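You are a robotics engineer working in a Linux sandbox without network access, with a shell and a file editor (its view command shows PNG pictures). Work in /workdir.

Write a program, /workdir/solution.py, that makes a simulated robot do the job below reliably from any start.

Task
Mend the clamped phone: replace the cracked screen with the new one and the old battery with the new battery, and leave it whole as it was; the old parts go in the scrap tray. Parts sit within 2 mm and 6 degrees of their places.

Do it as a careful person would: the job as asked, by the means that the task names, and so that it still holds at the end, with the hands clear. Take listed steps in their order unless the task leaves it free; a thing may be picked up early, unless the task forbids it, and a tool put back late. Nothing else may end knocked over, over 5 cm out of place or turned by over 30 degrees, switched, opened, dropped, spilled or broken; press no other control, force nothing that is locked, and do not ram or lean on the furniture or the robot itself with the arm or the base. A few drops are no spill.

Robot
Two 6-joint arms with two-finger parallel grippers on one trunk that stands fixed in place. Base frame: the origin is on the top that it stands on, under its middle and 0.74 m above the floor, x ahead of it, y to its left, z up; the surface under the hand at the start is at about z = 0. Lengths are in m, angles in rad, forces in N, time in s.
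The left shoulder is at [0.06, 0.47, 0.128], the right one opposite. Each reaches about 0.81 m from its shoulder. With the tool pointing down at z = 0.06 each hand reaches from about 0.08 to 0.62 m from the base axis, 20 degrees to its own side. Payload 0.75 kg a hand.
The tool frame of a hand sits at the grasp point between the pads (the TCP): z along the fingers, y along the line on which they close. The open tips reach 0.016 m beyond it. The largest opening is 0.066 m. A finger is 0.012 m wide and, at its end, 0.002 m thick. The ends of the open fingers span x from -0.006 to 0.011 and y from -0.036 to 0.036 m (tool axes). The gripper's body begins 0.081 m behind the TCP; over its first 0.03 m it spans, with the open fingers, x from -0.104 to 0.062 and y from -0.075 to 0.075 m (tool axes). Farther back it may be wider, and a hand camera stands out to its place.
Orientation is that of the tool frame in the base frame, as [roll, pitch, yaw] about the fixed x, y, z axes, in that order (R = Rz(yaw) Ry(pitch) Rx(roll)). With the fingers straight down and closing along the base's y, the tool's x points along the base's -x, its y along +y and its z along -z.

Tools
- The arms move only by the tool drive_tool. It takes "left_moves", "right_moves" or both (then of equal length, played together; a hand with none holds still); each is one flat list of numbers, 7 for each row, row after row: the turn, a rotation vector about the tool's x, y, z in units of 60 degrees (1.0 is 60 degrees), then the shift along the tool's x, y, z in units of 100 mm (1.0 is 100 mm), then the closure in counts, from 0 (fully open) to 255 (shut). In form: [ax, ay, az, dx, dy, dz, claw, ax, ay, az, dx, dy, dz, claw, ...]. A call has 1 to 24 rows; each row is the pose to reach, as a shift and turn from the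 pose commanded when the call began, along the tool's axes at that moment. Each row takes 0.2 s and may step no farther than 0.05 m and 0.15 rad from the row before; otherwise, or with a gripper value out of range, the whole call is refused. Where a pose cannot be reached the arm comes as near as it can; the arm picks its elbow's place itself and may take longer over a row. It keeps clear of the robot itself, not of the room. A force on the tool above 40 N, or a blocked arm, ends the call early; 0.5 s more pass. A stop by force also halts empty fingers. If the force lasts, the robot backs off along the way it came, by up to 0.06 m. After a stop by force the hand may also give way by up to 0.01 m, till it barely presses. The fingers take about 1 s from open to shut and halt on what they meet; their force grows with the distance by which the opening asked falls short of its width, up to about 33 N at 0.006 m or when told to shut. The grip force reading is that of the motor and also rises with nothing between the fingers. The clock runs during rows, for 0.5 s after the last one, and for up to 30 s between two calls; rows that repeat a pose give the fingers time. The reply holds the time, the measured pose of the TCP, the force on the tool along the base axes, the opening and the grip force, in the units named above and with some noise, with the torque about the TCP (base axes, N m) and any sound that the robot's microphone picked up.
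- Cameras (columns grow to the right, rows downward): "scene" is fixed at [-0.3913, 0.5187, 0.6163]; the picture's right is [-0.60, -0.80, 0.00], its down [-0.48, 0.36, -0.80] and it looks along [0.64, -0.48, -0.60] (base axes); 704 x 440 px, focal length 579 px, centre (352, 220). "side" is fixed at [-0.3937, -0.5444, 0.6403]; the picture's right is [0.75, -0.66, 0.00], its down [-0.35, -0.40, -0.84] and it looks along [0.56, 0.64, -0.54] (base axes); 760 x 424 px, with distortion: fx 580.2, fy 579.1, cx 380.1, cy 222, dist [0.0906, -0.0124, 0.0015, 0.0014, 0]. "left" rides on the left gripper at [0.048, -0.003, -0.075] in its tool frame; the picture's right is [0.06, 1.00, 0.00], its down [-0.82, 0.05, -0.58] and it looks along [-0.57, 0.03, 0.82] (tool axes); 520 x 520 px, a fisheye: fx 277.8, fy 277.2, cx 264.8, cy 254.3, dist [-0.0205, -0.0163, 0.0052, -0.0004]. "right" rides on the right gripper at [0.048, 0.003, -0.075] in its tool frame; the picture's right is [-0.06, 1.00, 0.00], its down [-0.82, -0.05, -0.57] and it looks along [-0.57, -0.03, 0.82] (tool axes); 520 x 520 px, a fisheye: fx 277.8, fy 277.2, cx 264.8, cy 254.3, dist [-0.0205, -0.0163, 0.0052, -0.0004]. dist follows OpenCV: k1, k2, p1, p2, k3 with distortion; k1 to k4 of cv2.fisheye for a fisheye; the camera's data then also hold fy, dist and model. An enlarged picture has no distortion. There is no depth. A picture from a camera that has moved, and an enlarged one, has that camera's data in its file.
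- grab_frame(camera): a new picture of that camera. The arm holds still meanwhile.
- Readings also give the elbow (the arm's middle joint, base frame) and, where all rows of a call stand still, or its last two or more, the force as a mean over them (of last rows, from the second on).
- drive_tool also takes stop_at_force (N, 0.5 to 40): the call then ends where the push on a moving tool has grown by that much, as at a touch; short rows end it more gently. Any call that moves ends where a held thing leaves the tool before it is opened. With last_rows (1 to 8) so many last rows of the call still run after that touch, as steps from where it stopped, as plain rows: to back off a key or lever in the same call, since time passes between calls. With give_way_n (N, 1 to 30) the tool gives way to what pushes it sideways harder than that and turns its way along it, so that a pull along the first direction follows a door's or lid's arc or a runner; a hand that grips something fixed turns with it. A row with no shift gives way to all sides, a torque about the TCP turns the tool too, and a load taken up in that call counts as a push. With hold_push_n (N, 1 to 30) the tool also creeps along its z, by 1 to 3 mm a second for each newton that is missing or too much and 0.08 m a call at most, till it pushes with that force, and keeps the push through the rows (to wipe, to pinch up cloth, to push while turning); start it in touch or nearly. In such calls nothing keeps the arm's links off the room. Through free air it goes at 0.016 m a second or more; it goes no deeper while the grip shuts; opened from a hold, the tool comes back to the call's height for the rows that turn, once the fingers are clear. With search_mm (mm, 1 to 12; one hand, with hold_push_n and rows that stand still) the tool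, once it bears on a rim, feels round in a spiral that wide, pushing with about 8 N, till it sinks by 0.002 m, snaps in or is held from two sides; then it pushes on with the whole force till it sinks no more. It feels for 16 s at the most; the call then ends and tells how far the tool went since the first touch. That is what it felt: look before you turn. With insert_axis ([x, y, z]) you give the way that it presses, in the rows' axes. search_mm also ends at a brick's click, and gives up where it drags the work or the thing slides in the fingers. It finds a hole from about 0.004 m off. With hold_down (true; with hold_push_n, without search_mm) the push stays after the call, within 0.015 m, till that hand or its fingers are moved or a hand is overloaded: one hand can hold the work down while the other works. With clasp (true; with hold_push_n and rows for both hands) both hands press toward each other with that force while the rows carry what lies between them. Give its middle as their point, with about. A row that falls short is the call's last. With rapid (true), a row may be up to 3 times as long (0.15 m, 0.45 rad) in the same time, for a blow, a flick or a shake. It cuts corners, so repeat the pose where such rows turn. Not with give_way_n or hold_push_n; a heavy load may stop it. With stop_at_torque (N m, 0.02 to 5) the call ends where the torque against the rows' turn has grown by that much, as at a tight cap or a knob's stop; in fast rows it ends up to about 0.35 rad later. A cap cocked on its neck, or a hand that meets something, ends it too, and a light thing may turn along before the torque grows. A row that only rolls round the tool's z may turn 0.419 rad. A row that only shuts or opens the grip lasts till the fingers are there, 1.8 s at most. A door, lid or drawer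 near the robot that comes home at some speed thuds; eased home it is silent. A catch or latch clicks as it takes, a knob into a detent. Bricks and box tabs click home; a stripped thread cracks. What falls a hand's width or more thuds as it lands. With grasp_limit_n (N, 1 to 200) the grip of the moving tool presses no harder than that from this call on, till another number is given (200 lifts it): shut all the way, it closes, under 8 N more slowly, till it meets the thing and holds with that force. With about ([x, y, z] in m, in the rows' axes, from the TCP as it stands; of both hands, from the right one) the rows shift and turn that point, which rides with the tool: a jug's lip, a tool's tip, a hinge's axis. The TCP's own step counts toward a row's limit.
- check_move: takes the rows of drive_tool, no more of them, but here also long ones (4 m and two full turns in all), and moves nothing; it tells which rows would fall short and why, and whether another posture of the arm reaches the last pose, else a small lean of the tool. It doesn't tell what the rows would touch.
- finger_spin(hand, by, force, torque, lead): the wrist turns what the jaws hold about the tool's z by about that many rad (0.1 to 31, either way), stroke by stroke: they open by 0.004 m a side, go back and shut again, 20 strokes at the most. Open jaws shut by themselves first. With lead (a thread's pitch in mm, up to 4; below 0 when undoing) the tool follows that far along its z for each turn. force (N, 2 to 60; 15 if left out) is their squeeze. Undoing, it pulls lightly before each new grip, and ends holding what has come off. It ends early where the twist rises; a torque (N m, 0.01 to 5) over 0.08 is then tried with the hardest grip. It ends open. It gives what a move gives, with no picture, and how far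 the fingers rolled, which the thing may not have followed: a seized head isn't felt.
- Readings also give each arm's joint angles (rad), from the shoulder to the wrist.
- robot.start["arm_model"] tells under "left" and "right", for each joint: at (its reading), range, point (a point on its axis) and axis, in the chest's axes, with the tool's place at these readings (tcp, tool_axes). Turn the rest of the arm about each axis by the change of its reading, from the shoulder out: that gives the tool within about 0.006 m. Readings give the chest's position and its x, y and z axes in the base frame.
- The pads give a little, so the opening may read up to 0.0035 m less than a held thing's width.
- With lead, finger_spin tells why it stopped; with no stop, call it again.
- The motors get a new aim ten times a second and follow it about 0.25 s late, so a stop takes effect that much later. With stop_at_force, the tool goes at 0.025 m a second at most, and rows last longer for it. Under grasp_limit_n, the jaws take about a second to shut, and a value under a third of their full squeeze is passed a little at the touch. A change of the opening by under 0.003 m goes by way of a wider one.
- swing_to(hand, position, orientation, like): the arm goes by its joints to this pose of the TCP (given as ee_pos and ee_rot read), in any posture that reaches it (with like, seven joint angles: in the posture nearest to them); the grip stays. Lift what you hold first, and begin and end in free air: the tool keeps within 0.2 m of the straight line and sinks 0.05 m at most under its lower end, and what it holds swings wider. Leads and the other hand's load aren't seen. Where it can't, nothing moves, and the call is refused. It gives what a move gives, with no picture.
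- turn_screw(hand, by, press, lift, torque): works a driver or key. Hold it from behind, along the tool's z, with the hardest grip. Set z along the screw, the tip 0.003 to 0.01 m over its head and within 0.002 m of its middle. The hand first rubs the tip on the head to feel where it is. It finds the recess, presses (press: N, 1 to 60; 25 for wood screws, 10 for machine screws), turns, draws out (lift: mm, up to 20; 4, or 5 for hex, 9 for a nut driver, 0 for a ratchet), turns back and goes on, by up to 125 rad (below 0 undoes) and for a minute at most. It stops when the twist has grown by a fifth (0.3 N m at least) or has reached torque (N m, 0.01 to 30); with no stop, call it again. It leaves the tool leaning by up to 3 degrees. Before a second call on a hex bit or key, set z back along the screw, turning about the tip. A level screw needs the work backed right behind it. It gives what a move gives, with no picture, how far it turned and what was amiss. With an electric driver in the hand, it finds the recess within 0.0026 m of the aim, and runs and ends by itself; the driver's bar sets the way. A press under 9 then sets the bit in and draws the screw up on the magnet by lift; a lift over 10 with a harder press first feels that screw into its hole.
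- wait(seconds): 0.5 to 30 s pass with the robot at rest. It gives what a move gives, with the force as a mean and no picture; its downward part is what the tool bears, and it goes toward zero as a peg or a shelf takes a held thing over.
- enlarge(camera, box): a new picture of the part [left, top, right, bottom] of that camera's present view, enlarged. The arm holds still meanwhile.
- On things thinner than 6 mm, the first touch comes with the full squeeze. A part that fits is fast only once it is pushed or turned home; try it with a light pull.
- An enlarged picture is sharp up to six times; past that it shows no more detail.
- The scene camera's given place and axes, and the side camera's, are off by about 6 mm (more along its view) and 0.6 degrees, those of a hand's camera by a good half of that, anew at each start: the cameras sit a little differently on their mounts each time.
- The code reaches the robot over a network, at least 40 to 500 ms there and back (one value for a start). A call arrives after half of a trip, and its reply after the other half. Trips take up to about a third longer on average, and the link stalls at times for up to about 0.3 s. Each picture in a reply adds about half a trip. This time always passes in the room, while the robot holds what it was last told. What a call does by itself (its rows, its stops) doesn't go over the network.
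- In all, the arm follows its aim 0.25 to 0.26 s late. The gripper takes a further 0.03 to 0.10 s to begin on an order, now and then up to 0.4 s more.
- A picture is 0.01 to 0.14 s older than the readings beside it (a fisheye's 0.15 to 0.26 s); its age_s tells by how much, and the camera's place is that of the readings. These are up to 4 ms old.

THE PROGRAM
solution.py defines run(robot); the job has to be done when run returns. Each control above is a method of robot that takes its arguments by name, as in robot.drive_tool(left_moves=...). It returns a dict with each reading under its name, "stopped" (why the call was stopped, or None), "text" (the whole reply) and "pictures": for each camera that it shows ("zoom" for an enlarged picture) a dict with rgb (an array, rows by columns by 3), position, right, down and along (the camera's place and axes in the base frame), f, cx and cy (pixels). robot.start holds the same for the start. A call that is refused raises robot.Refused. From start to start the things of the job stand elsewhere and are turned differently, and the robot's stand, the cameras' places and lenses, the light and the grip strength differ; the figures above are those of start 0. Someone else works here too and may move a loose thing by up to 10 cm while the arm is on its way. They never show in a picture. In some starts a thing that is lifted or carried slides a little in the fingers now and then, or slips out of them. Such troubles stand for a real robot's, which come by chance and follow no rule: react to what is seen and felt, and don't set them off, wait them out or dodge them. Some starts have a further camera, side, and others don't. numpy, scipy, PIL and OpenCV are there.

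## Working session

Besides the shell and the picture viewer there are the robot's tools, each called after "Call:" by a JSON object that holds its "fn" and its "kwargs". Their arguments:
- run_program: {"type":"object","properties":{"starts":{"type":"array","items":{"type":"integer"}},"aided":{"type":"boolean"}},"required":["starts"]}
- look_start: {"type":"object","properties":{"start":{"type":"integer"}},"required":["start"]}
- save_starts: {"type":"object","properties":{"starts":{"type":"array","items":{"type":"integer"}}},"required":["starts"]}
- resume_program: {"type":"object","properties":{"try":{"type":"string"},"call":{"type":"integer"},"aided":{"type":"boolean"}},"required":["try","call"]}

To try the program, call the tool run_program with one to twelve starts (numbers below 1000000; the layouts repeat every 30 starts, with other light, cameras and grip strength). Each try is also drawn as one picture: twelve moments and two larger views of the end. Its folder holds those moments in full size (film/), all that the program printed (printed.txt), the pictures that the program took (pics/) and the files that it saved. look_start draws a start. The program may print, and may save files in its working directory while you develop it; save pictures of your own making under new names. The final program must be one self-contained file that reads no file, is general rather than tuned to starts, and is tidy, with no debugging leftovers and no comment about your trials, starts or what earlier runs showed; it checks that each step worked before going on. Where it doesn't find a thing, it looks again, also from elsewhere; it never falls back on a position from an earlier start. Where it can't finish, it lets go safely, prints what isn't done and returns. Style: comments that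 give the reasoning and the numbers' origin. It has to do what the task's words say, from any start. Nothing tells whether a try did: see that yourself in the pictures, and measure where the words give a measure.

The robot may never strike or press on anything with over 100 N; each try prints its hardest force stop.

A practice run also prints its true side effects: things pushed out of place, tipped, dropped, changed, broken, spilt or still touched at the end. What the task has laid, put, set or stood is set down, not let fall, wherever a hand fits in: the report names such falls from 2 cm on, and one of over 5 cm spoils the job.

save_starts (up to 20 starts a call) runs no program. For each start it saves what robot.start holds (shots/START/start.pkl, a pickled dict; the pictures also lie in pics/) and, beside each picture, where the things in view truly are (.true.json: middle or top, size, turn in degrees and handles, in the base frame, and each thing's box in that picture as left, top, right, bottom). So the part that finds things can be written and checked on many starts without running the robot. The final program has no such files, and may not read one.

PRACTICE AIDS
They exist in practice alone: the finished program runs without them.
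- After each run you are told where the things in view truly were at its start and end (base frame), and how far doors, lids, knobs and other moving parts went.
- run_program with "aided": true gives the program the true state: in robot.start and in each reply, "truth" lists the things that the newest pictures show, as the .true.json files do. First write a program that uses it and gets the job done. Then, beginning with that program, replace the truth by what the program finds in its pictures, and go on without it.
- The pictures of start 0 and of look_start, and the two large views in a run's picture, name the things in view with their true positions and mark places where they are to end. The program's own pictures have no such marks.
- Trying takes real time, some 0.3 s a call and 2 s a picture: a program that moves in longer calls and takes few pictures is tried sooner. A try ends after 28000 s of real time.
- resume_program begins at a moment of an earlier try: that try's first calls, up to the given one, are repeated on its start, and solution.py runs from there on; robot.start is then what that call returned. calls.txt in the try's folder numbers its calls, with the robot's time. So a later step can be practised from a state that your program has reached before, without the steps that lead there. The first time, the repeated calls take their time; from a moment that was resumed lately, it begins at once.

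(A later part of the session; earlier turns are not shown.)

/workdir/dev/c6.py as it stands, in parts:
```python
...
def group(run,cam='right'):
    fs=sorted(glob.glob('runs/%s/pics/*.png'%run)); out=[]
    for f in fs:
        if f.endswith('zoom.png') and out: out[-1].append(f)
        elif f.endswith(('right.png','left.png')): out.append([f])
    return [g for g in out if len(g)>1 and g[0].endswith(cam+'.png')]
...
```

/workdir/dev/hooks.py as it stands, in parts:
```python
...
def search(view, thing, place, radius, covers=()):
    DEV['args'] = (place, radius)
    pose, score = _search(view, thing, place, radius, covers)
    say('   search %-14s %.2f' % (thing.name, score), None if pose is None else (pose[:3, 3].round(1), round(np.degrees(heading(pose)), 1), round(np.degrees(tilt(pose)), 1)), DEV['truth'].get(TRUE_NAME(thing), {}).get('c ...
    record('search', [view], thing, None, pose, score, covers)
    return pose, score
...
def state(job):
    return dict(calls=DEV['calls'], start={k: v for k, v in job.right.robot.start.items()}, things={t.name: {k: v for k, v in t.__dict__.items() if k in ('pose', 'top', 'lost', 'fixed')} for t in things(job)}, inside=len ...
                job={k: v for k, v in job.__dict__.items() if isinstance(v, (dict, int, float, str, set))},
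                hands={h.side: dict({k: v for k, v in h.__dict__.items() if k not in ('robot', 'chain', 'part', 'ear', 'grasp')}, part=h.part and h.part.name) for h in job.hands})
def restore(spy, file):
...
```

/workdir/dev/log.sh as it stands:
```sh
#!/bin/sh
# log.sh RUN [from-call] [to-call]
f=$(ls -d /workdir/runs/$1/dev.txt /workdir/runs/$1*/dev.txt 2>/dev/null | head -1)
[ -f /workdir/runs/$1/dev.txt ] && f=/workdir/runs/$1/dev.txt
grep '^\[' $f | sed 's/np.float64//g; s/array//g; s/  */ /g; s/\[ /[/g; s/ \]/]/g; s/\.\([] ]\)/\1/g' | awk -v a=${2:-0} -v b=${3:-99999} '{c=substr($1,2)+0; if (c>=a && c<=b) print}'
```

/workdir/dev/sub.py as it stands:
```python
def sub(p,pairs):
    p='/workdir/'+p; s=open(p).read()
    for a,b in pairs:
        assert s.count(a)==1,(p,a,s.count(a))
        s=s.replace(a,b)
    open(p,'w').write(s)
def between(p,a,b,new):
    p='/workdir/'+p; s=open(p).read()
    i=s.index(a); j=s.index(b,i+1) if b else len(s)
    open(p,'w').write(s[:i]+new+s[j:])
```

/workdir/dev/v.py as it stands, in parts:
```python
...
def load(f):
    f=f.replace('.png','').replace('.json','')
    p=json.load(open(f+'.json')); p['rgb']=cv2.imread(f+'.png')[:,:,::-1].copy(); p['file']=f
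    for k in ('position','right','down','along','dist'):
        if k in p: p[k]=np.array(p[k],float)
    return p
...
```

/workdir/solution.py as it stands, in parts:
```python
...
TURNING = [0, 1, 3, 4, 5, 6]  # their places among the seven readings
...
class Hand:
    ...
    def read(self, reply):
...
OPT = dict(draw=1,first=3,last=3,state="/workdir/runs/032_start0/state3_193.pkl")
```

```bash
cd /workdir; cat src/5_job.py | head -420
```

```text
# --------------------------------------------------------------------------------------------- job

CRUISE = 42  # the fingertips' height on the way: 13 mm over the phone, yet no long fall for a part that slips
FIRM_DEPTH = 2.8
FOUND = 0.65  # true finds agree by 0.75 or more, false ones by 0.55 at most
RESTS = {"right": (280, -340, 180), "left": (280, 340, 180)}
# From 200 mm up a camera sees a strip of bench 220 mm deep and 600 mm wide; these strips overlap.
CLOSE_LOOKS = [(30, 0, 110), (0, 50, 140), (60, -50, 140), (-20, -30, 110)]
LOOKOUTS = {"right": [(280, -90, 200), (400, -60, 200), (170, -190, 200)],
            "left": [(300, 210, 200), (190, 190, 200), (410, 210, 200), (90, 210, 200), (190, 20, 200)]}


class Job:
    def __init__(self, robot):
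        self.ear = Ear()
        self.right, self.left = self.hands = Hand(robot, "right", self.ear), Hand(robot, "left", self.ear)
        self.clamp = Thing("clamp", clamp_shapes(), (40, 98), symmetric=True)
        self.tray = tray()
        self.close_looks = cycle(CLOSE_LOOKS)
        self.old_screen, self.new_screen = screen("cracked screen", False), screen("new screen", True)
        self.old_battery, self.new_battery = battery("old battery", False), battery("new battery", True)
        self.coil, self.bracket = coil(), bracket()
        self.parts = [self.old_screen, self.new_screen, self.old_battery, self.new_battery, self.coil, self.bracket]

    def steps(self):
        # The screen and the battery lie side by side on the tray's floor, with a finger's room between.
        return [
            ("find the phone, the tray and the spares", self.survey),
            ("scrap the cracked screen", lambda: self.scrap(self.old_screen, -21)),
            ("look inside the phone", self.look_inside),
            ("take out the coil plate", lambda: self.park(self.coil)),
            ("take out the bracket", lambda: self.park(self.bracket)),
            ("scrap the old battery", lambda: self.scrap(self.old_battery, 35)),
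            ("put in the new battery", lambda: self.install(self.new_battery)),
            ("put back the bracket", lambda: self.install(self.bracket)),
            ("put back the coil plate", lambda: self.install(self.coil)),
            ("put on the new screen", lambda: self.install(self.new_screen)),
        ]

    # ----------------------------------------------------------------------------------- moving

    def travel(self, hand, goal):
        """Take the hand to a goal at cruising height or above, with the other hand out of its way."""
        self.rest(self.other(hand))
        self.cruise(hand, goal)

    def nearer(self, pose):
        return min(self.hands, key=lambda hand: hand.reach(pose[:3, 3]))

    def other(self, hand):
        return self.left if hand is self.right else self.right

    def view_from(self, hand, place, aside=0.0):
        self.travel(hand, hand.viewpoint(np.array(place, float), aside))
        return self.look(hand)[0]

    def rest(self, hand):
        goal = pose_of(RESTS[hand.side], OUTWARD)
        if apart(hand.tip, goal) > 30:
            self.cruise(hand, goal)

    def cruise(self, hand, goal):
        if hand.tip[2, 3] < CRUISE - 3:
            hand.glide(at_height(hand.tip, CRUISE))
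        if abs(hand.yaw_to(goal)) > 0.5:
            # Turning, the gripper sweeps 130 mm around it. That is clear of the robot's mast from
            # x = 190 on, and of whatever stands behind the boards up to 60 mm beyond the clamp.
            place = (hand.tip + goal)[:3, 3] / 2
            place[0] = np.clip(place[0], 190, 250 if self.clamp.pose is None else self.clamp.pose[0, 3] + 60)
            joints = hand.chain.backward(pose_of(place, hand.tip[:3, :3]), hand.joints + hand.errors)
            for roll in (hand.joints[5], hand.joints_for(goal)[5]):
                joints[5] = roll + hand.errors[5]
                hand.glide(hand.chain.forward(joints)[0])
        hand.glide(goal)

    def steer(self, hand, part, goal, half, tolerance):
        """Go to a goal that depends on what is seen, till a look from there confirms it."""
        for _ in range(5):
            hand.settle(goal(), half, np.array(tolerance))
            self.sight(hand, part)
            if hand.is_at(goal(), half, 1.3 * np.array(tolerance)):
                return
        raise Trouble(f"the hand would not line up with the {part.name}")

    # ----------------------------------------------------------------------------------- seeing

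    def others(self, thing):
        return [other for other in (self.clamp, self.tray, *self.parts) if other is not thing and not other.lost]

    def look(self, hand, focus=None):
        """Take pictures; where they show the clamp, put the hand's readings right by it."""
        if hand.part:
            hand.part.pose = hand.tip @ hand.hold
        views = hand.look(focus.corners(14) if focus else None)
        if self.clamp.fixed and apart(hand.tip, self.clamp.pose) < 80 + hand.tip[2, 3] / 2:
            seen, score = follow(views, self.clamp, self.clamp.pose, hand.doubt(), self.others(self.clamp))
            if score > 0.55:
                hand.correct(self.clamp.pose @ inverse(seen), views)
        if hand.part:
            hand.part.pose = hand.tip @ hand.hold
        return views

    def sight(self, hand, thing, spread=(3, 0.02)):
        """Measure a thing that is about where it is believed to be."""
        views = self.look(hand, thing)
        if thing.fixed:
            return
        if thing is hand.part:
            if not hand.grasp.square:
                return
            spread = (0.5, 3, 1.5, 0.04, 0.02, 0.01)  # it can slide and swing between the pads, but no more
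        pose, score = follow(views, thing, thing.pose, spread, self.others(thing))
        if score < 0.5:
            thing.lost = True
            raise Trouble(f"the {thing.name} is not where it was")
        thing.pose = pose
        if thing is hand.part:
            hand.hold = inverse(hand.tip) @ pose

    def find(self, thing, hand):
        """Search for a lost thing: from close by if it has been seen before, then from every lookout."""
        if thing.lost and thing.pose is not None:
            self.search_near(thing)
        for each in (hand, self.other(hand)):
            for place in LOOKOUTS[each.side]:
                if thing.lost:
                    view = self.view_from(each, place)
                    pose, score = search(view, thing, np.r_[view.pose[:2, 3] + (30, 0), thing.top], 240, self.others(thing))
                    if score > FOUND:
                        thing.pose, thing.lost = pose, False
        if thing.lost:
            raise Trouble(f"the {thing.name} is nowhere to be seen")

    def search_near(self, thing):
        """Look at the thing's last place from three sides, and from others next time: reflections hide edges."""
        hand, last = self.nearer(thing.pose), thing.pose[:2, 3]
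        views = [self.view_from(hand, (np.clip(last[0], 60, 390) + ahead, last[1] + aside, height))
                 for ahead, aside, height in islice(self.close_looks, 3)]
        heights = [thing.top] + [17, 28] * isinstance(thing, Part)  # it may lean on the phone or lie on it
        pose, score = search_jointly(views, thing, last, 130, heights, self.others(thing))
        if score > 0.58:
            thing.pose, thing.lost = pose, False

    def survey(self):
        for hand in self.hands:
            hand.relax()
        for hand in self.hands:
            places = iter(LOOKOUTS[hand.side])
            while not hand.find_fingers():
                place = next(places, None)
                if place is None:
                    raise Trouble(f"the {hand.side} camera doesn't show its fingers")
                self.travel(hand, hand.viewpoint(np.array(place, float)))
        if not self.clamp.fixed:
            self.clamp.lost = True
            self.find(self.clamp, self.right)
            self.square_up(self.left)
            self.right.correct(self.clamp.pose @ inverse(self.clamp_from(self.right)), [])
            self.clamp.fixed = True
            self.take_as_seated(self.old_screen)
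        self.find(self.tray, self.right)
        self.find(self.new_battery, self.left)
        self.find(self.new_screen, self.left)

    def take_as_seated(self, part):
        part.pose, part.fixed, part.lost = self.clamp.pose @ part.seat, True, False
        self.ear.snapped = False

    def clamp_from(self, hand, aside=0.0):
        """The clamp's pose as this hand, unaware of its errors, sees it from 130 mm up."""
        self.travel(hand, hand.viewpoint(self.clamp.pose[:3, 3] * (1, 1, 0) + (28, 0, 130), aside))
        pose, score = search(hand.look()[0], self.clamp, self.clamp.pose[:3, 3] * (1, 1, 0), 60)
        if score < FOUND:
            raise Trouble(f"the {hand.side} hand doesn't see the clamp")
        return facing(pose, np.eye(4))

    def square_up(self, hand):
        """Fix the clamp's pose on the bench; from here on it is the mark that both hands go by.

        The camera's heading is read several degrees off, but the hand's path is read truly; so the
        clamp's heading comes from one move of the hand, as read and as seen against the clamp.
        """
        read, seen = [], []
        for aside in (45, -45):
            pose = self.clamp_from(hand, aside)
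            read.append(hand.tip[:3, 3])
            seen.append(carry(inverse(pose), read[-1]))
        angles = [np.arctan2(*(last - first)[1::-1]) for first, last in (read, seen)]
        rotation = turn((angles[0] - angles[1]) * UP)
        self.clamp.pose = at_height(pose_of(np.mean(read, axis=0) - rotation @ np.mean(seen, axis=0), rotation), 0)
        hand.correct(self.clamp.pose @ inverse(pose), [])

    def look_inside(self):
        """Tell the open phone's ends apart."""
        hand, inside = self.nearer(self.clamp.pose), Thing("inside", inside_shapes())
        view = self.view_from(hand, self.clamp.pose[:3, 3] + (35, 0, 70))
        ways = self.clamp.pose, half_turned(self.clamp.pose)
        scores = [agreement([view], inside, pose) for pose in ways]
        if max(scores) < min(scores) + 0.2:
            raise Trouble("the phone's inside doesn't show which end is which")
        self.clamp.pose = ways[np.argmax(scores)]
        self.clamp.shapes += inside.shapes
        for part in (self.coil, self.bracket, self.old_battery):
            self.take_as_seated(part)

    def free_spot(self, part):
        """A pose on the bench near the clamp where the part and the fingers meet nothing else."""
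        hand, half, cell = self.nearer(part.pose), (240, 240), 4
        extent = np.max([abs(shape.points[:, :2]).max(axis=0) for shape in part.shapes], axis=0)
        footprint = np.ones(2 * ((extent + (17, 10)) // cell).astype(int)[::-1] + 1, np.uint8)  # with the fingers
        grasps = [grasp.pose for grasp in part.square_grasps() if grasp.pose[1, 3] == 0]
        for back, aside in ((20, 0), (110, 0), (60, 130), (60, -130)):
            view = self.view_from(hand, self.clamp.pose[:3, 3] + (-back, aside, 200))
            plan, seen = view.plan(self.clamp.pose, half, cell)
            # Shade changes the bench's colour by a tenth; a board is lighter by a third.
            bare = seen & (abs(plan / np.median(plan[seen], axis=0) - 1).max(axis=2) < 0.17)
            fits = cv2.erode(bare.astype(np.uint8), footprint, borderValue=0)
            room = cell * cv2.distanceTransform(fits, cv2.DIST_L2, 5)
            best = np.inf, None
            for place, spare in zip(grid(half, cell)[::3, ::3].reshape(-1, 3), room[::3, ::3].ravel()):
                if spare > 0:
                    spot = self.clamp.pose @ pose_of(place + part.thickness * UP)
                    cost = min(self.strain(hand, spot @ grasp) for grasp in grasps)
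                    best = min(best, (cost + apart(spot, part.pose) / 50 - min(spare, 20) / 5, spot), key=cost_of)
            if best[0] < 20:
                return best[1]
        raise Trouble(f"the bench has no room for the {part.name}")

    # --------------------------------------------------------------------------------- handling

    def strain(self, hand, pose):
        """What it costs the hand to stand at the pose: a long reach, a twisted wrist, the mast close by."""
        try:
            roll = abs(hand.joints_for(pose)[5])
        except Trouble:
            return np.inf
        reach = hand.reach(pose[:3, 3])
        return (reach / 100 + max(0, reach - EASY_REACH) / 3 + roll + 100 * max(0, roll - 2.85)
                + max(0, 25 - hand.room(pose)))

    def free_depth(self, part, grasp):
        """How far the open fingers can get down the part's sides before they meet something else."""
        if part.fixed:
            return part.bite
        others = self.others(part)
        fingers_room, part_room = ((points[:, 2] - ground(others, points)).min() for points in (
            carry(part.pose @ grasp.pose, finger_points(grasp.opening)), carry(part.pose, part.underside)))
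        return min(part.bite, fingers_room - np.clip(part_room, -10, 0))  # its height may be seen too low

    def choose_grasp(self, part, targets):
        """The hand and the grasp that serve best both where the part lies and at one of the targets."""
        options = []
        for grasp in part.square_grasps() + ([] if part.fixed else part.upright_grasps()):
            depth = self.free_depth(part, grasp)
            cost = (np.linalg.norm(grasp.pose[:2, 3]) / 4 + (0 if grasp.square else 15 + grasp.rise / 3)
                    + 3 * (part.bite - depth) + 20 * (depth < FIRM_DEPTH) + 20 * sum(map(grasp.is_like, part.failed)))
            options += [(cost, hand, grasp) for hand in self.hands]
        best = np.inf, None, None
        for cost, hand, grasp in sorted(options, key=cost_of):
            if cost < best[0]:
                cost += self.strain(hand, part.pose @ grasp.pose)
                if grasp.square:
                    cost += min(self.strain(hand, target @ grasp.pose) for target in targets)
                best = min(best, (cost, hand, grasp), key=cost_of)
        if best[1] is None:
            raise Trouble(f"no hand can take the {part.name} where it lies")
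        return best[1:]

    def approach(self, part, targets):
        """Bring an open hand over the part; gives the hand and the grasp that are best after a close look."""
        for looks, spread in enumerate(((4, 0.04), (2, 0.02), (2, 0.02))):
            hand, grasp = self.choose_grasp(part, targets)
            goal = at_height(part.pose @ grasp.pose, max(CRUISE, part.pose[2, 3] + 25))
            if looks and hand.is_at(goal, (20, 20), 15) and abs(hand.opening - grasp.opening) < 1.5:
                break
            self.travel(hand, goal)
            hand.open_to(grasp.opening)
            self.sight(hand, part, spread)
        return hand, grasp

    def grip(self, hand, part, grasp):
        """Lower the open fingers around the part and close them."""
        def goal(height):
            return part.pose @ grasp.pose @ pose_of(-height * UP)

        if self.free_depth(part, grasp) < 0:
            part.lost = True
            raise Trouble(f"the fingers have no room beside the {part.name}")
        if not part.fixed:
            part.failed.append(grasp)  # till it has worked
        tips = grasp.width / 2, 5
        hand.glide(goal(grasp.rise + 8))
        self.sight(hand, part)
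        self.steer(hand, part, lambda: goal(grasp.rise + 3), tips, (0.7, 1.2, 1.0))
        for _ in range(2):
            hand.touch_down(goal(-part.bite), tips, (1.5, 2, 0.6))
            self.sight(hand, part)
            depth = offset(hand.tip, goal(0))[2]
            if abs(depth - part.bite) < 0.7:
                break
        # Where the tips have landed on what the part lies on, the depth is seen as 2.7 to 3.7 mm.
        if not 2.2 < depth < part.bite + 0.9:
            raise Trouble(f"the fingertips are {depth:.1f} mm down the sides of the {part.name}")
        # As they close, the pads centre the part and turn it square to themselves.
        hold = nudged(np.eye(4), offset(goal(0), hand.tip) * (1, 0, 1, 1, 1, 0)) @ inverse(grasp.pose)
        if not grasp.square:  # then it is carried as if it lay level on its lowest corner
            lowest = part.corners()[:, 2].min()
            hold = inverse(hand.tip) @ at_height(level(part.pose), lowest)
        part.fixed = False
        hand.open_to(0)
        # The pads give, so the opening reads up to 3.5 mm under the part's width.
        if not -4 < hand.opening - grasp.width < 1 + grasp.rise / 2:
            raise Trouble(f"the fingers closed to {hand.opening:.1f} mm on the {part.name}")
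        hand.part, hand.grasp, hand.hold, hand.taken_at = part, grasp, hold, hand.tip

    def lift(self, hand, targets):
        """Raise what the hand has gripped and level it; gives the target that the hand reaches best."""
        part = hand.part
        hand.glide(self.over(hand, level(hand.tip @ hand.hold), 3), stride=3)
        if hand.tip[2, 3] < CRUISE - 8:
            raise Trouble(f"the {part.name} does not come up")
        part.failed = []
        self.sight(hand, part)
        return min(targets, key=lambda target: self.strain(hand, target @ inverse(hand.hold)))

    def over(self, hand, target, extra=0):
        """The hand's pose that has its part at cruising height over the target."""
        return at_height(target, CRUISE + hand.part.bite + extra) @ inverse(hand.hold)

    def fetch(self, part, targets):
        """Pick the part up squarely, so that it can be laid at one of the targets; gives the hand and that target."""
        hand, grasp = self.approach(part, targets)
        if not grasp.square:
            self.park(part)
            hand, grasp = self.approach(part, targets)
        if not grasp.square:
            raise Trouble(f"the {part.name} can't be taken squarely")
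        self.grip(hand, part, grasp)
        return hand, self.lift(hand, targets)

    def let_go(self, hand):
        """Open the fingers where they are and draw them up."""
        part, hand.part = hand.part, None
        part.pose, part.lost = hand.tip @ hand.hold, not hand.grasp.square
        hand.open_to(hand.grasp.opening if hand.grasp.square else FULL_OPENING)
        hand.glide(at_height(hand.tip, CRUISE + 8), stride=8)

    def set_down(self, hand, target):
        part = hand.part
        self.travel(hand, self.over(hand, target))
        self.sight(hand, part)
        hand.glide(raised(target, 6) @ inverse(hand.hold), stride=8)
        hand.touch_down(raised(target, -0.5) @ inverse(hand.hold), part.half, (3, 3, 3))
        self.let_go(hand)
        if part.lost:
            self.find(part, hand)
        else:
            self.sight(hand, part)

    def lay_in(self, part):
        """Bring the part to its seat in the phone."""
        seat = self.clamp.pose @ part.seat
        hand, seat = self.fetch(part, (seat, half_turned(seat)) if part.symmetric else (seat,))

        def goal(height):
            return raised(seat, height) @ inverse(hand.hold)

        # From right above, a held screen hides the clamp; so the hand takes its bearings from beside it.
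        for aside in (40, 0) if part is self.new_screen else (0,):
            self.travel(hand, pose_of((-aside, 0, 0)) @ self.over(hand, seat))
            self.sight(hand, part)
        self.steer(hand, part, lambda: goal(part.hover + 3), part.half, (1.5, 1.5, 2.5))
        self.steer(hand, part, lambda: goal(part.hover), part.half, (0.5, 0.5, 1.2))
        # Any move may land a mm or two aside, so the last one is checked too. The fingers open while
        # they still bear down, as that keeps the part between its guides.
        for _ in range(4):
            hand.step(goal(0))
            if self.ear.snapped or hand.is_at(goal(0), part.half, (0.9, 0.9, 2.5)):
                hand.push(3)
                if self.ear.snapped or hand.is_at(goal(0), part.half, (1.1, 1.1, 2.5)):
                    break
        self.let_go(hand)
        self.sight(hand, part)
        if part.clicks and not self.ear.snapped and self.off_seat(part) < 2.5:
            self.press(hand, part)

    def press(self, hand, part):
        """Press the part with the shut fingertips, harder step by step, till its catch takes."""
        top = pose_of(part.pose[:3, 3], hand.tip[:3, :3])
        hand.open_to(0)
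        self.look(hand, part)
        hand.glide(raised(top, 3), stride=8)
        hand.touch_down(top, (2, 5), (2, 2, 1))
        for force in (4, 8, 12, 16):
            if not self.ear.snapped:
                hand.push(force)
        hand.relax()
        hand.glide(at_height(hand.tip, CRUISE + 8), stride=8)
        hand.open_to(hand.grasp.opening)
        self.sight(hand, part)

    # ------------------------------------------------------------------------------------ steps
    # Each step begins from whatever an earlier attempt has left, and ends by checking its result.

    def in_tray(self, part):
        """Whether all of the part is inside the tray's rim and below it."""
        corners = carry(inverse(self.tray.pose), part.corners())
        return np.all(abs(corners[:, :2]) < self.tray.half + 3) and corners[:, 2].mean() < 0

    def off_seat(self, part):
        """How far the part's worst corner is from its place in the phone."""
        seat = self.clamp.pose @ part.seat
        corners = carry(inverse(facing(seat, part.pose) if part.symmetric else seat), part.corners())
        return np.linalg.norm(corners - carry(inverse(part.pose), part.corners()), axis=1).max()

    def scrap(self, part, aside):
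        def targets():
            pose = facing(self.tray.pose, np.eye(4)) @ pose_of((aside, 0, part.thickness - 20))
```

```bash
cd /workdir; cat src/5_job.py | tail -n +421
```

```text
            return pose, half_turned(pose)

        self.find(self.tray, self.right)
        self.find(part, self.right)
        if not self.in_tray(part):
            hand, target = self.fetch(part, targets())
            # From 55 mm farther back the camera sees the tray's near corners past the part.
            self.travel(hand, self.over(hand, target, 3) @ pose_of((55, 0, 0)))
            self.sight(hand, self.tray, (4, 0.02))
            self.set_down(hand, facing(targets()[0], target))
        if not self.in_tray(part):
            raise Trouble(f"the {part.name} is not inside the tray")

    def park(self, part):
        self.find(part, self.right)
        spot = self.free_spot(part)
        targets = spot, half_turned(spot)
        hand, grasp = self.approach(part, targets)
        self.grip(hand, part, grasp)
        self.set_down(hand, self.lift(hand, targets))

    def install(self, part):
        def is_home():
            if part.clicks:
                return self.ear.snapped and self.off_seat(part) < 2.5
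            return self.off_seat(part) < 1.5

        self.find(part, self.left)
        if not is_home():
            self.lay_in(part)
        if not is_home():
            silence = " and has not clicked" * (part.clicks and not self.ear.snapped)
            raise Trouble(f"the {part.name} lies {self.off_seat(part):.1f} mm off its place{silence}")
        self.take_as_seated(part)

    def recover(self):
        """After a trouble: put back what is still held, free the fingers and lift them."""
        for hand in self.hands:
            hand.relax()
            if hand.part:
                part = hand.part
                self.cruise(hand, at_height(hand.taken_at, CRUISE))
                hand.glide(raised(hand.taken_at, 2), stride=8)
                self.let_go(hand)
                part.lost = True
            elif hand.tip[2, 3] < CRUISE - 3:
                hand.open_to(hand.opening + 6)
                hand.glide(at_height(hand.tip, CRUISE + 8), stride=8)
            hand.open_to(FULL_OPENING)


def attempt(robot, job, step):
    """Try a step till it works, eight times at most; gives whether it did."""
    for _ in range(8):
        try:
            step()
            return True
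        except (Trouble, robot.Refused) as trouble:
            print(f"Trying again: {trouble}.")
        for _ in range(3):
            try:
                job.recover()
                break
            except (Trouble, robot.Refused) as trouble:
                print(f"While clearing up: {trouble}.")
    return False


def run(robot):
    job = Job(robot)
    steps = job.steps()
    while steps and attempt(robot, job, steps[0][1]):
        steps.pop(0)
    attempt(robot, job, lambda: [job.rest(hand) for hand in job.hands])
    print("Not done: " + "; ".join(name for name, _ in steps) + "." if steps else "The phone is mended.")
```

```bash
cd /workdir; cat dev/hooks.py dev/build.sh dev/drop.py dev/brief.sh; for s in 0 1 2 6 27 7 14; do ls runs/032_start$s/state*; done; ls runs/030_start27/state* runs/029_start11/state*
```

```text
# ======================================================================== DEV HOOKS (not in the final)
import pickle, traceback, time as _time
np.set_printoptions(precision=2, suppress=True, linewidth=190)
DEV = dict(calls=0, time=0, truth={}, pics=0, log=[], last=None)
def say(*a):
    with open('dev.txt', 'a') as f: print('[%3d %5.1f]' % (DEV['calls'], DEV['time']), *a, file=f)
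    if a[0].startswith(('STOPPED', 'END')): print(DEV['calls'], *a)
def deg(e): return '%s %s' % (np.round(e[:3], 2), np.round(np.degrees(e[3:]), 1))
class Spy:
    def __init__(s, robot): s._r = robot; s.start = robot.start; s.Refused = robot.Refused
    def __getattr__(s, name):
        def call(**kw):
            r = getattr(s._r, name)(**kw); DEV['calls'] += 1; DEV['time'] = r.get('time_s', DEV['time'])
            if 'right_ee_pos' in r: DEV['last'] = r
            for t in r.get('truth', []) or []:
                if 'centre' in t: DEV['truth'][t['name']] = t
            if r.get('heard'): say('HEARD', r['heard'])
            if r.get('stopped'): say('STOPPED', r['stopped'])
            DEV['log'].append((DEV['calls'], name, kw, {k: v for k, v in r.items() if k not in ('pictures', 'text', 'truth')}))
            return r
        return call
def draw_dev(view, thing, pose, covers):
    im = np.ascontiguousarray((255 * view.light[:, :, ::-1] ** (0.7 / 2.2) * np.where(view.clear, 1, .75)[..., None]).astype(np.uint8))
    if pose is not None:
        e = Edges(view, thing, pose, covers).seek(2)
        for a, m, w in zip(e.pixels, e.misses(pose), e.strength):
            cv2.circle(im, tuple(int(round(v * 16)) for v in a), 14, (0, 255, 0) if abs(m) < 1.2 and w > .2 else (0, 0, 255), -1, cv2.LINE_AA, 4)
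    return im
SIGHTS = []
def TRUE_NAME(thing): return {'bracket': 'connector bracket'}.get(thing.name, thing.name)
_vi, _vb = View.__init__, View.blank_fingers
def _view_init(self, picture, pose): _vi(self, picture, pose); self.key = (list(picture['position']), picture['f'], picture['cx'], float(picture['rgb'][::16, ::16].sum())); self.blank = None
def _view_blank(self, tip, opening): _vb(self, tip, opening); self.blank = (inverse(self.pose) @ tip, opening)
View.__init__, View.blank_fingers = _view_init, _view_blank
def record(kind, views, thing, expected, pose, score, covers):
    SIGHTS.append(dict(kind=kind, call=DEV['calls'], name=thing.name, poses=[v.pose.copy() for v in views], keys=[v.key for v in views], blanks=[v.blank for v in views], args=DEV.get('args'), inside=len(JOB.clamp.shapes) > len(clamp_shapes()), expected=expected, pose=pose, score=score, covers=[(c.name, c.pose.copy()) for c in covers], shapes=len(thing.shapes), truth=DEV['truth'].get(TRUE_NAME(thing))))
    if OPT.get('draw', 1) and (score < OPT.get('draw_below', 2)):
        cv2.imwrite('o%04d_%s.jpg' % (DEV['calls'], thing.name.replace(' ', '_')), np.hstack([draw_dev(v, thing, pose, covers) for v in views]))
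_follow = follow
def follow(views, thing, expected, spread, covers=()):
    DEV['args'] = spread
    pose, score = _follow(views, thing, expected, spread, covers)
    say('   follow %-14s %.2f' % (thing.name, score), 'moved', deg(offset(pose, expected)), ('in clamp ' + deg(offset(pose, JOB.clamp.pose))) if thing is not JOB.clamp and JOB.clamp.pose is not None else '')
    record('follow', views, thing, expected, pose, score, covers)
    return pose, score
_search = search
def search(view, thing, place, radius, covers=()):
    DEV['args'] = (place, radius)
    pose, score = _search(view, thing, place, radius, covers)
    say('   search %-14s %.2f' % (thing.name, score), None if pose is None else (pose[:3, 3].round(1), round(np.degrees(heading(pose)), 1), round(np.degrees(tilt(pose)), 1)), DEV['truth'].get(TRUE_NAME(thing), {}).get('centre'))
    record('search', [view], thing, None, pose, score, covers)
    return pose, score
_jointly = search_jointly
def search_jointly(views, thing, *a):
    pose, score = _jointly(views, thing, *a)
    say('   JOINT  %-14s %.2f' % (thing.name, score), None if pose is None else (pose[:3, 3].round(1), round(np.degrees(heading(pose)), 1), round(np.degrees(tilt(pose)), 1)), [DEV['truth'].get(TRUE_NAME(thing), {}).get(k) for k in ('centre', 'yaw', 'tilt')])
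    return pose, score
def wrap(cls, name, after):
    old = getattr(cls, name)
    def new(self, *a, **kw):
        c = DEV['calls']; out = old(self, *a, **kw); after(self, DEV['calls'] - c, out, *a, **kw); return out
    setattr(cls, name, new)
def force(h): return DEV['last'][h.side + '_contact_force']
wrap(Hand, 'settle', lambda h, n, out, goal, *a: n and say('  settle', h.side, n, deg(offset(h.tip, goal))))
wrap(Hand, 'touch_down', lambda h, n, out, goal, *a: say('  touch', h.side, n, deg(offset(h.tip, goal))))
wrap(Hand, 'glide', lambda h, n, out, goal, *a, **k: say('  glide', h.side, goal[:3, 3].round(0), 'j6 %.2f' % h.joints[5], deg(offset(h.tip, goal))))
wrap(Hand, 'push', lambda h, n, out, f, *g: say('  push', f, 'tip', deg(offset(h.tip, JOB.clamp.pose))[:24], force(h), h.opening))
wrap(Hand, 'open_to', lambda h, n, out, w: say('  open', h.side, w, '->', round(h.opening, 1), DEV['last'][h.side + '_grasp_force']))
wrap(Hand, 'find_fingers', lambda h, n, out: say('  fingers', h.side, out, h.mount[:3, 3].round(1)))
wrap(Job, 'choose_grasp', lambda j, n, out, part, *a: say(' grasp', part.name, out[0].side, 'square' if out[1].square else 'UPRIGHT', 'at %s width %.1f rise %.1f depth %.1f' % (out[1].pose[:2, 3].round(), out[1].width, out[1].rise, j.free_depth(part, out[1]))))
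wrap(Job, 'sight', lambda j, n, out, hand, thing, *a: thing is hand.part and say('   hold', deg(offset(hand.hold, inverse(hand.grasp.pose)))))
wrap(Hand, 'step', lambda h, n, out, goal: OPT.get('steps') and say('    step', deg(offset(h.tip, goal))))
wrap(Job, 'off_seat', lambda j, n, out, part: say('   off_seat %.2f' % out))
def things(job): return [job.clamp, job.tray] + job.parts
def state(job):
    return dict(calls=DEV['calls'], start={k: v for k, v in job.right.robot.start.items()}, things={t.name: {k: v for k, v in t.__dict__.items() if k in ('pose', 'top', 'lost', 'fixed')} for t in things(job)}, inside=len(job.clamp.shapes) > len(clamp_shapes()),
                job={k: v for k, v in job.__dict__.items() if isinstance(v, (dict, int, float, str, set))},
                hands={h.side: dict({k: v for k, v in h.__dict__.items() if k not in ('robot', 'chain', 'part', 'ear', 'grasp')}, part=h.part and h.part.name) for h in job.hands})
def restore(spy, file):
    S = pickle.load(open(file, 'rb')); now = spy.start; spy.start = S['start']; job = Job(spy); DEV['calls'] = S['calls']; DEV['last'] = now
    named = {t.name: t for t in things(job)}
    for n, d in S['things'].items(): named[n].lost = d['pose'] is None; named[n].__dict__.update(d); named[n].fixed = d.get('fixed', d.get('seated') or n == 'clamp')
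    if S['inside']: job.clamp.shapes += inside_shapes()
    job.__dict__.update(S['job'])
    for h in job.hands:
        d = S['hands'][h.side]; h.__dict__.update(d); h.part = named.get(d['part'])
    return job
_steps = Job.steps
def steps(self):
    out = []
    for k, (name, step) in enumerate(_steps(self)):
        if k < OPT.get('first', 0) or k > OPT.get('last', 99): continue
        def go(k=k, name=name, step=step):
            DEV['step'] = k; say('==== STEP', k, name); pickle.dump(state(self), open('state%d_%d.pkl' % (k, DEV['calls']), 'wb'))
            try: step()
            except Trouble as t: say('!!!! TROUBLE', t); raise
            say('   errors', [(h.errors * 1e3).round(0) for h in self.hands], 'shortfall', [(h.shortfall[1:] * 1e3).round(1).tolist() for h in self.hands])
        out.append((name, go))
    return out
Job.steps = steps
_run, _Job = run, Job
def run(robot):
    global JOB, Job
    spy = Spy(robot); t0 = _time.process_time()
    JOB = restore(spy, OPT['state']) if OPT.get('state') else _Job(spy)
    Job = lambda robot: JOB
    try: (OPT.get('main') or _run)(spy)
    except Exception as e: print('CRASH', repr(e), [f.name for f in traceback.extract_tb(e.__traceback__)][2:]); say('CRASH', traceback.format_exc())
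    finally:
        pickle.dump(dict(log=DEV['log'], sights=SIGHTS), open('log.pkl', 'wb')); pickle.dump(state(JOB), open('state99_%d.pkl' % DEV['calls'], 'wb'))
        say('END cpu %.0f' % (_time.process_time() - t0))
#!/bin/sh
# build.sh            -> the final solution.py
# build.sh 'OPT dict' [extra.py] -> solution.py with dev hooks
cd /workdir; cat src/*.py > solution.py
if [ -n "$1" ]; then cat dev/hooks.py >> solution.py; echo "OPT = dict($1)" >> solution.py; [ -n "$2" ] && cat "$2" >> solution.py; fi
python3 -c "compile(open('solution.py').read(),'solution.py','exec')"

# ---- forced drops (dev only)
import random
_spy_get = Spy.__getattr__
DROPS = dict(count={}, rng=None)
def _dropping(s, name):
    call = _spy_get(s, name)
    if name != 'drive_tool': return call
    def drive(**kw):
        (key, moves), = [(k, v) for k, v in kw.items() if k.endswith('_moves')]
        hand = JOB.left if key.startswith('left') else JOB.right
        if DROPS['rng'] is None: DROPS['rng'] = random.Random(int(1e4 * s.start['left_ee_pos'][0]) + OPT.get('seed', 0))
        rows = np.reshape(moves, (-1, 7)).copy(); rng = DROPS['rng']
        if hand.part and np.linalg.norm(rows[-1, 3:5]) > 0.3 and rows[0, 6] == 255:
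            tag = (DEV.get('step'), hand.part.name)
            tcp = hand.tcp_at(hand.command)
            places = carry(inverse(JOB.clamp.pose) @ tcp, 100 * rows[:-4, 3:6])
            near = [k for k, p in enumerate(places) if abs(p[0]) < 75 and abs(p[1]) < 190]
            if DROPS['count'].get(tag, 0) < OPT.get('drops', 1) and near:
                DROPS['count'][tag] = DROPS['count'].get(tag, 0) + 1
                k = rng.choice(near)
                # stop at a random point of that row, and open there
                rows = rows[:k + 1]; before = rows[-2] if k else np.r_[np.zeros(6), 255]
                rows[-1, :6] = before[:6] + rng.random() * (rows[-1, :6] - before[:6])
                last = rows[-1].copy(); last[6] = int(255 * max(0, 1 - (hand.grasp.opening + 8) / 66))
                if k and rng.random() < 0.7:  # on the move
                    last[:6] += rows[-2, :6] - (rows[-3, :6] if k > 1 else 0)
                rows = np.vstack([rows, last, last, last])[:24]
                flat = rows.ravel().tolist()
                for i in range(6, len(flat), 7): flat[i] = int(flat[i])
                call(**{key: flat})
                r = dict(call(**{key: [0, 0, 0, 0, 0, -0.1, int(last[6])] * 2 + [0, 0, 0, 0, 0, -0.1, 255] * 3})); r['stopped'] = 'forced drop'
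                say('FORCED', hand.part.name, places[k].round())
                return r
        return call(**kw)
    return drive
Spy.__getattr__ = _dropping
_search_near = Job.search_near
def search_near(self, thing):
    if OPT.get('extra') and DEV.get('seen_drop') != sum(DROPS['count'].values()):
        DEV['seen_drop'] = sum(DROPS['count'].values()); last = thing.pose[:2, 3]
        for ahead, aside, height in OPT['extra']:
            view = self.view_from(self.nearer(thing.pose), (np.clip(last[0] + ahead, 60, 420), last[1] + aside, height))
            DEV['args'] = thing.pose.copy(); record('extra', [view], thing, thing.pose, None, 2, self.others(thing))
        t = DEV['truth'].get(thing.name if thing.name != 'bracket' else 'connector bracket', {})
        say('FELL', thing.name, t.get('centre') and (1000 * np.array(t['centre']) - np.array(PHONE())).round(), t.get('yaw'), t.get('tilt'))
    _search_near(self, thing)
Job.search_near = search_near
def PHONE():
    p = JOB.clamp.pose[:3, 3]
    return [193 + 50 * round((p[0] - 193) / 50), 10 + 50 * round((p[1] - 10) / 50), 0]
#!/bin/sh
# brief.sh RUN : per start, the sounds, troubles, holds, seats
for d in /workdir/runs/$1*; do echo "== $(basename $d)"; grep -h 'FORCED\|JOINT\|HEARD\|TROUBLE\|off_seat\|STEP\|CRASH' $d/dev.txt | sed 's/^\[ *\([0-9]*\) *[0-9.]*\] */\1:/; s/==== STEP \([0-9]\).*/\n S\1/; s/HEARD //; s/off_seat /o/; s/!!!! TROUBLE/!!/' | tr '\n' ' ' | sed 's/[0-9]*:  S/ | S/g'; echo; done
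runs/032_start0/state0_0.pkl
runs/032_start0/state1_44.pkl
runs/032_start0/state1_83.pkl
runs/032_start0/state2_146.pkl
runs/032_start0/state3_152.pkl
runs/032_start0/state3_192.pkl
runs/032_start0/state3_257.pkl
runs/032_start0/state99_269.pkl
runs/032_start1/state0_0.pkl
runs/032_start1/state1_35.pkl
runs/032_start1/state1_74.pkl
runs/032_start1/state2_138.pkl
runs/032_start1/state3_144.pkl
runs/032_start1/state3_188.pkl
runs/032_start1/state4_211.pkl
runs/032_start1/state4_249.pkl
runs/032_start1/state5_312.pkl
runs/032_start1/state5_346.pkl
runs/032_start1/state6_420.pkl
runs/032_start1/state6_460.pkl
runs/032_start1/state7_541.pkl
runs/032_start1/state7_579.pkl
runs/032_start1/state8_649.pkl
runs/032_start1/state99_659.pkl
runs/032_start2/state0_0.pkl
runs/032_start2/state1_116.pkl
runs/032_start2/state1_43.pkl
runs/032_start2/state1_77.pkl
runs/032_start2/state2_161.pkl
runs/032_start2/state3_167.pkl
runs/032_start2/state3_204.pkl
runs/032_start2/state4_289.pkl
runs/032_start2/state4_328.pkl
runs/032_start2/state4_377.pkl
runs/032_start2/state5_414.pkl
runs/032_start2/state5_449.pkl
runs/032_start2/state6_522.pkl
runs/032_start2/state6_566.pkl
runs/032_start2/state99_598.pkl
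runs/032_start6/state0_0.pkl
runs/032_start6/state1_47.pkl
runs/032_start6/state1_92.pkl
runs/032_start6/state2_159.pkl
runs/032_start6/state3_166.pkl
runs/032_start6/state3_205.pkl
runs/032_start6/state4_269.pkl
runs/032_start6/state4_310.pkl
runs/032_start6/state4_376.pkl
runs/032_start6/state5_427.pkl
runs/032_start6/state5_464.pkl
runs/032_start6/state99_498.pkl
runs/032_start27/state0_0.pkl
runs/032_start27/state1_38.pkl
runs/032_start27/state1_73.pkl
runs/032_start27/state2_146.pkl
runs/032_start27/state3_156.pkl
runs/032_start27/state3_193.pkl
runs/032_start27/state4_266.pkl
runs/032_start27/state4_308.pkl
runs/032_start27/state5_330.pkl
runs/032_start27/state5_366.pkl
runs/032_start27/state6_444.pkl
runs/032_start27/state6_480.pkl
runs/032_start27/state7_565.pkl
runs/032_start27/state99_570.pkl
runs/032_start7/state0_0.pkl
runs/032_start7/state1_37.pkl
runs/032_start7/state1_74.pkl
runs/032_start7/state2_138.pkl
runs/032_start7/state3_144.pkl
runs/032_start7/state3_183.pkl
runs/032_start7/state4_260.pkl
runs/032_start7/state4_310.pkl
runs/032_start7/state5_374.pkl
runs/032_start7/state5_410.pkl
runs/032_start7/state6_478.pkl
runs/032_start7/state6_515.pkl
runs/032_start7/state7_609.pkl
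runs/032_start7/state7_652.pkl
runs/032_start7/state99_684.pkl
runs/032_start14/state0_0.pkl
runs/032_start14/state1_36.pkl
runs/032_start14/state1_75.pkl
runs/032_start14/state2_136.pkl
runs/032_start14/state3_141.pkl
runs/032_start14/state3_178.pkl
runs/032_start14/state4_204.pkl
runs/032_start14/state4_254.pkl
runs/032_start14/state4_292.pkl
runs/032_start14/state5_298.pkl
runs/032_start14/state5_327.pkl
runs/032_start14/state5_375.pkl
runs/032_start14/state6_440.pkl
runs/032_start14/state6_477.pkl
runs/032_start14/state7_555.pkl
runs/032_start14/state7_569.pkl
runs/032_start14/state7_587.pkl
runs/032_start14/state7_604.pkl
runs/032_start14/state7_624.pkl
runs/032_start14/state7_640.pkl
runs/032_start14/state7_656.pkl
runs/032_start14/state7_673.pkl
runs/032_start14/state99_694.pkl
runs/029_start11/state0_0.pkl
runs/029_start11/state1_15.pkl
runs/029_start11/state2_43.pkl
runs/029_start11/state3_48.pkl
runs/029_start11/state4_83.pkl
runs/029_start11/state5_117.pkl
runs/029_start11/state6_159.pkl
runs/029_start11/state7_208.pkl
runs/029_start11/state8_258.pkl
runs/029_start11/state8_280.pkl
runs/029_start11/state8_314.pkl
runs/029_start11/state8_357.pkl
runs/029_start11/state8_409.pkl
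runs/029_start11/state8_422.pkl
runs/029_start11/state8_434.pkl
runs/029_start11/state8_442.pkl
runs/029_start11/state99_458.pkl
runs/030_start27/state0_0.pkl
runs/030_start27/state1_111.pkl
runs/030_start27/state1_125.pkl
runs/030_start27/state1_15.pkl
runs/030_start27/state1_41.pkl
runs/030_start27/state1_55.pkl
runs/030_start27/state1_69.pkl
runs/030_start27/state1_83.pkl
runs/030_start27/state1_97.pkl
runs/030_start27/state99_142.pkl
```

```bash
cd /workdir; python3 - <<'E'
exec(open('dev/sub.py').read())
sub('dev/hooks.py',[("    JOB = restore(spy, OPT['state'])", """    if OPT.get('auto'):
        import glob, os, re
        def distance(file):
            S = pickle.load(open(file, 'rb'))
            return sum(abs(S['hands'][k]['joints'] - np.array(spy.start[k + '_joint angles'])[TURNING]).sum() for k in ('left', 'right'))
        OPT['state'] = min(('/workdir/runs/%s.pkl' % n for n in OPT['auto']), key=distance)
        OPT['first'] = int(re.search(r'state(\\d+)_', OPT['state']).group(1)); OPT['last'] = OPT['first'] + OPT.get('more', 0)
        print(OPT['state'], distance(OPT['state']))
    JOB = restore(spy, OPT['state'])""")])
E
cat > dev/cases.txt <<'E'
["032_start0/state3_192","032_start1/state8_649","032_start2/state6_566","032_start6/state5_464","032_start27/state7_565","032_start7/state7_652","032_start14/state7_587","030_start27/state1_41","029_start11/state8_314"]
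E
dev/build.sh "draw=1,draw_below=0.8,auto=$(cat dev/cases.txt)"; tail -3 solution.py; dev/log.sh 032_start14 550 600 | grep -v 'glide\|errors'; dev/log.sh 032_start27 560 600 | grep -v 'glide\|errors'; dev/log.sh 032_start7 605 690 | grep -v 'glide\|errors'
```

```text
        pickle.dump(dict(log=DEV['log'], sights=SIGHTS), open('log.pkl', 'wb')); pickle.dump(state(JOB), open('state99_%d.pkl' % DEV['calls'], 'wb'))
        say('END cpu %.0f' % (_time.process_time() - t0))
OPT = dict(draw=1,draw_below=0.8,auto=["032_start0/state3_192","032_start1/state8_649","032_start2/state6_566","032_start6/state5_464","032_start27/state7_565","032_start7/state7_652","032_start14/state7_587","030_start27/state1_41","029_start11/state8_314"])
[555 901.8] follow clamp 0.92 moved [0.28 -0.39 -0.22] [0 -0 0] 
[555 901.8] follow new battery 0.92 moved [-0.48 0.28 0.18] [0.2 0.1 -0.1] in clamp [-0.39 -10.72 24.95] [0.2 0.2 -0.1]
[555 901.8] off_seat 0.57
[555 901.8] ==== STEP 7 put back the bracket
[555 901.8] grasp bracket right along 0 way -1 depth 3.5
[562 925.7] open right 35.6 -> 35.5 0.1
[565 927.0] follow clamp 0.94 moved [0.47 2.11 -1.67] [-0.4 0.2 -0] 
[565 927.0] follow bracket 0.45 moved [-0.42 -0.7 -0.09] [-0.6 -0.7 -0.2] in clamp [-57.57 -35.08 14.83] [-0.6 -0.8 3]
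[565 927.0] !!!! TROUBLE the bracket is not where it was
[567 931.2] open right 66.0 -> 65.9 0.2
[569 933.8] open left 66.0 -> 65.7 0.0
[569 933.8] ==== STEP 7 put back the bracket
[576 946.6] follow clamp 0.98 moved [-0.67 -1.19 0.71] [0.1 -0.1 -0.1] 
[576 946.6] search bracket 0.68 (([238.8, -71.3, 15.3]), (2.8), (39.8)) [0.236, -0.075, 0.013]
[576 946.6] search bracket 1.00 (([238.9, -71.6, 13.9]), (2.6), (0.1)) [0.236, -0.075, 0.013]
[576 946.6] search bracket 1.00 (([238.8, -71.6, 17.1]), (2.5), (0.1)) [0.236, -0.075, 0.013]
[576 946.6] grasp bracket right along 0 way -1 depth 4.0
[580 962.5] open right 35.6 -> 35.5 0.1
[583 963.8] follow clamp 0.95 moved [0.91 1.51 -0.78] [-0.1 0.1 0.1] 
[583 963.8] follow bracket 0.49 moved [-0.42 -0.75 0.97] [-0.1 -0.4 0.6] in clamp [-57.66 -35.1 14.91] [-0.1 -0.5 3.1]
[583 963.8] !!!! TROUBLE the bracket is not where it was
[585 968.0] open right 66.0 -> 65.4 0.0
[587 970.2] open left 66.0 -> 65.7 0.1
[587 970.2] ==== STEP 7 put back the bracket
[592 980.5] follow clamp 0.98 moved [-0.99 -0.76 0.53] [0.2 -0.1 -0] 
[592 980.5] search bracket 0.87 (([238.7, -70.6, 15.3]), (0.7), (38.6)) [0.236, -0.075, 0.013]
[592 980.5] search bracket 1.00 (([238.8, -71.5, 13.8]), (2.9), (0.1)) [0.236, -0.075, 0.013]
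[592 980.5] search bracket 1.00 (([238.8, -71.5, 16.4]), (3.4), (0.2)) [0.236, -0.075, 0.013]
[592 980.5] grasp bracket right along 0 way -1 depth 3.8
[596 996.5] open right 35.6 -> 35.9 0.2
[600 999.1] follow clamp 0.93 moved [1.05 1.43 -0.83] [-0.1 0.1 -0] 
[600 999.1] follow bracket 0.37 moved [-0.32 -0.7 0.64] [-0.5 -0.9 0.1] in clamp [-57.61 -34.97 14.4] [-0.5 -1 2.9]
[600 999.1] !!!! TROUBLE the bracket is not where it was
[565 839.4] follow clamp 0.96 moved [0.16 0.07 -0.2] [-0 0.1 0] 
[565 839.4] follow new battery 0.92 moved [-0.06 0.18 0.15] [0.2 0.2 0.1] in clamp [0.25 -11.06 24.75] [-0.1 0 -0.2]
[565 839.4] off_seat 0.48
[565 839.4] ==== STEP 7 put back the bracket
[565 839.4] grasp bracket left along 0 way 1 depth -9.0
[567 843.8] open left 35.6 -> 35.8 0.1
[570 845.0] follow clamp 0.99 moved [0.7 0.04 -0.15] [-0.2 -0.5 -0.1] 
[570 845.0] follow bracket 0.90 moved [-1.02 -0.97 -2.98] [-1 -3 -3.9] in clamp [-53.92 53.83 4.86] [-1 -3.3 -4.3]
[570 845.0] grasp bracket left along 0 way 1 depth -11.4
[570 845.0] CRASH Traceback (most recent call last):
[570 845.0] END cpu 76
[605 1018.5] open left 40 -> 39.7 0.1
[609 1022.3] follow clamp 0.96 moved [0.45 0.28 0.22] [-0 -0.1 0] 
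[609 1022.3] follow new battery 0.91 moved [0.09 -0.28 0.08] [0.3 -0 0.1] in clamp [-0.26 -10.87 24.9] [0.1 0.1 0.2]
[609 1022.3] off_seat 0.40
[609 1022.3] ==== STEP 7 put back the bracket
[609 1022.3] grasp bracket left along 0 way 1 depth 4.0
[611 1028.2] open left 35.6 -> 35.4 0.0
[614 1029.6] follow bracket 1.00 moved [0.11 -0.73 -0.12] [0.4 -0.3 0.1] in clamp [-95.41 95.28 4.36] [1.3 -0.5 -0.2]
[614 1029.6] grasp bracket left along 0 way 1 depth 4.0
[619 1035.9] follow bracket 0.97 moved [-0.37 -0.25 0.15] [-0.3 -0 0.1] in clamp [-95.78 95.04 4.5] [1 -0.5 -0.1]
[622 1042.8] settle left 3 [0.8 0.16 0.25] [0 0.1 0.2]
[626 1045.5] follow bracket 0.96 moved [-0.03 0.03 -0.2] [-0.3 -0.1 0] in clamp [-95.8 95.07 4.3] [0.7 -0.6 -0]
[629 1052.5] touch left 3 [-1.22 0.13 -0.8] [-0.2 -0.3 0.3]
[633 1055.2] follow bracket 0.99 moved [0.09 0.06 -0.13] [-0.4 -0 0] in clamp [-95.71 95.13 4.17] [0.4 -0.6 0]
[636 1061.9] touch left 3 [-0.03 0.42 -0.81] [0.1 -0.1 -0.2]
[639 1063.2] follow bracket 0.99 moved [-0.14 0.15 -0.02] [-0 0.1 -0] in clamp [-95.85 95.28 4.15] [0.3 -0.6 0]
[640 1065.9] open left 0 -> 29.1 32.3
[645 1073.3] follow bracket 0.92 moved [0.71 -0.13 0.29] [0.4 0.2 0.8] in clamp [-95.24 95.02 47.57] [0.7 -0.3 0.9]
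[645 1073.3] hold [0.05 1 3.18] [0.7 0.2 0.6]
[647 1079.3] FORCED bracket [-45 57 67]
[648 1080.4] !!!! TROUBLE the bracket has left the fingers
[650 1082.7] open right 66.0 -> 65.7 0.1
[652 1085.8] open left 66.0 -> 66.1 0.0
[652 1085.8] ==== STEP 7 put back the bracket
[658 1097.4] follow clamp 1.00 moved [0.68 -0.52 0.51] [0.3 -0.2 0.1] 
[661 1101.7] follow clamp 0.97 moved [0.61 -0.15 0.77] [0.1 -0.1 0.1] 
[666 1109.4] follow clamp 0.98 moved [-0.29 1 -0.74] [0.1 -0 -0] 
[669 1114.3] follow clamp 0.87 moved [-0.07 -1.08 0.44] [-0.1 0 0] 
[672 1119.1] follow clamp 1.00 moved [0.42 0.54 -0.06] [0.3 -0 -0] 
[672 1119.1] FELL bracket [-61 76 2] -90.0 0
[677 1126.2] follow clamp 1.00 moved [-0.4 -0.52 -0.25] [-0.1 0 -0] 
[677 1126.2] search bracket 1.00 (([180.3, 82.8, 1.3]), (0.3), (0.3)) [0.182, 0.086, 0.002]
[677 1126.2] search bracket 1.00 (([180.3, 82.8, 2]), (0.3), (0.4)) [0.182, 0.086, 0.002]
[677 1126.2] search bracket 0.53 (([245.6, 20.7, 31.3]), (73.5), (0.3)) [0.182, 0.086, 0.002]
[677 1126.2] grasp bracket left along 0 way 1 depth -0.5
[681 1141.5] open left 35.6 -> 35.9 0.1
[684 1142.8] follow clamp 0.90 moved [-0.04 -0.01 0.45] [-0.2 0.3 -0] 
[684 1142.8] follow bracket 0.99 moved [-0.16 -0.14 1.55] [1.4 -0.3 0.2] in clamp [-61.32 76.08 2.87] [1.1 -0.3 0.4]
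[684 1142.8] grasp bracket left along 0 way 1 depth -0.4
[684 1142.8] CRASH Traceback (most recent call last):
[684 1142.8] END cpu 67
```

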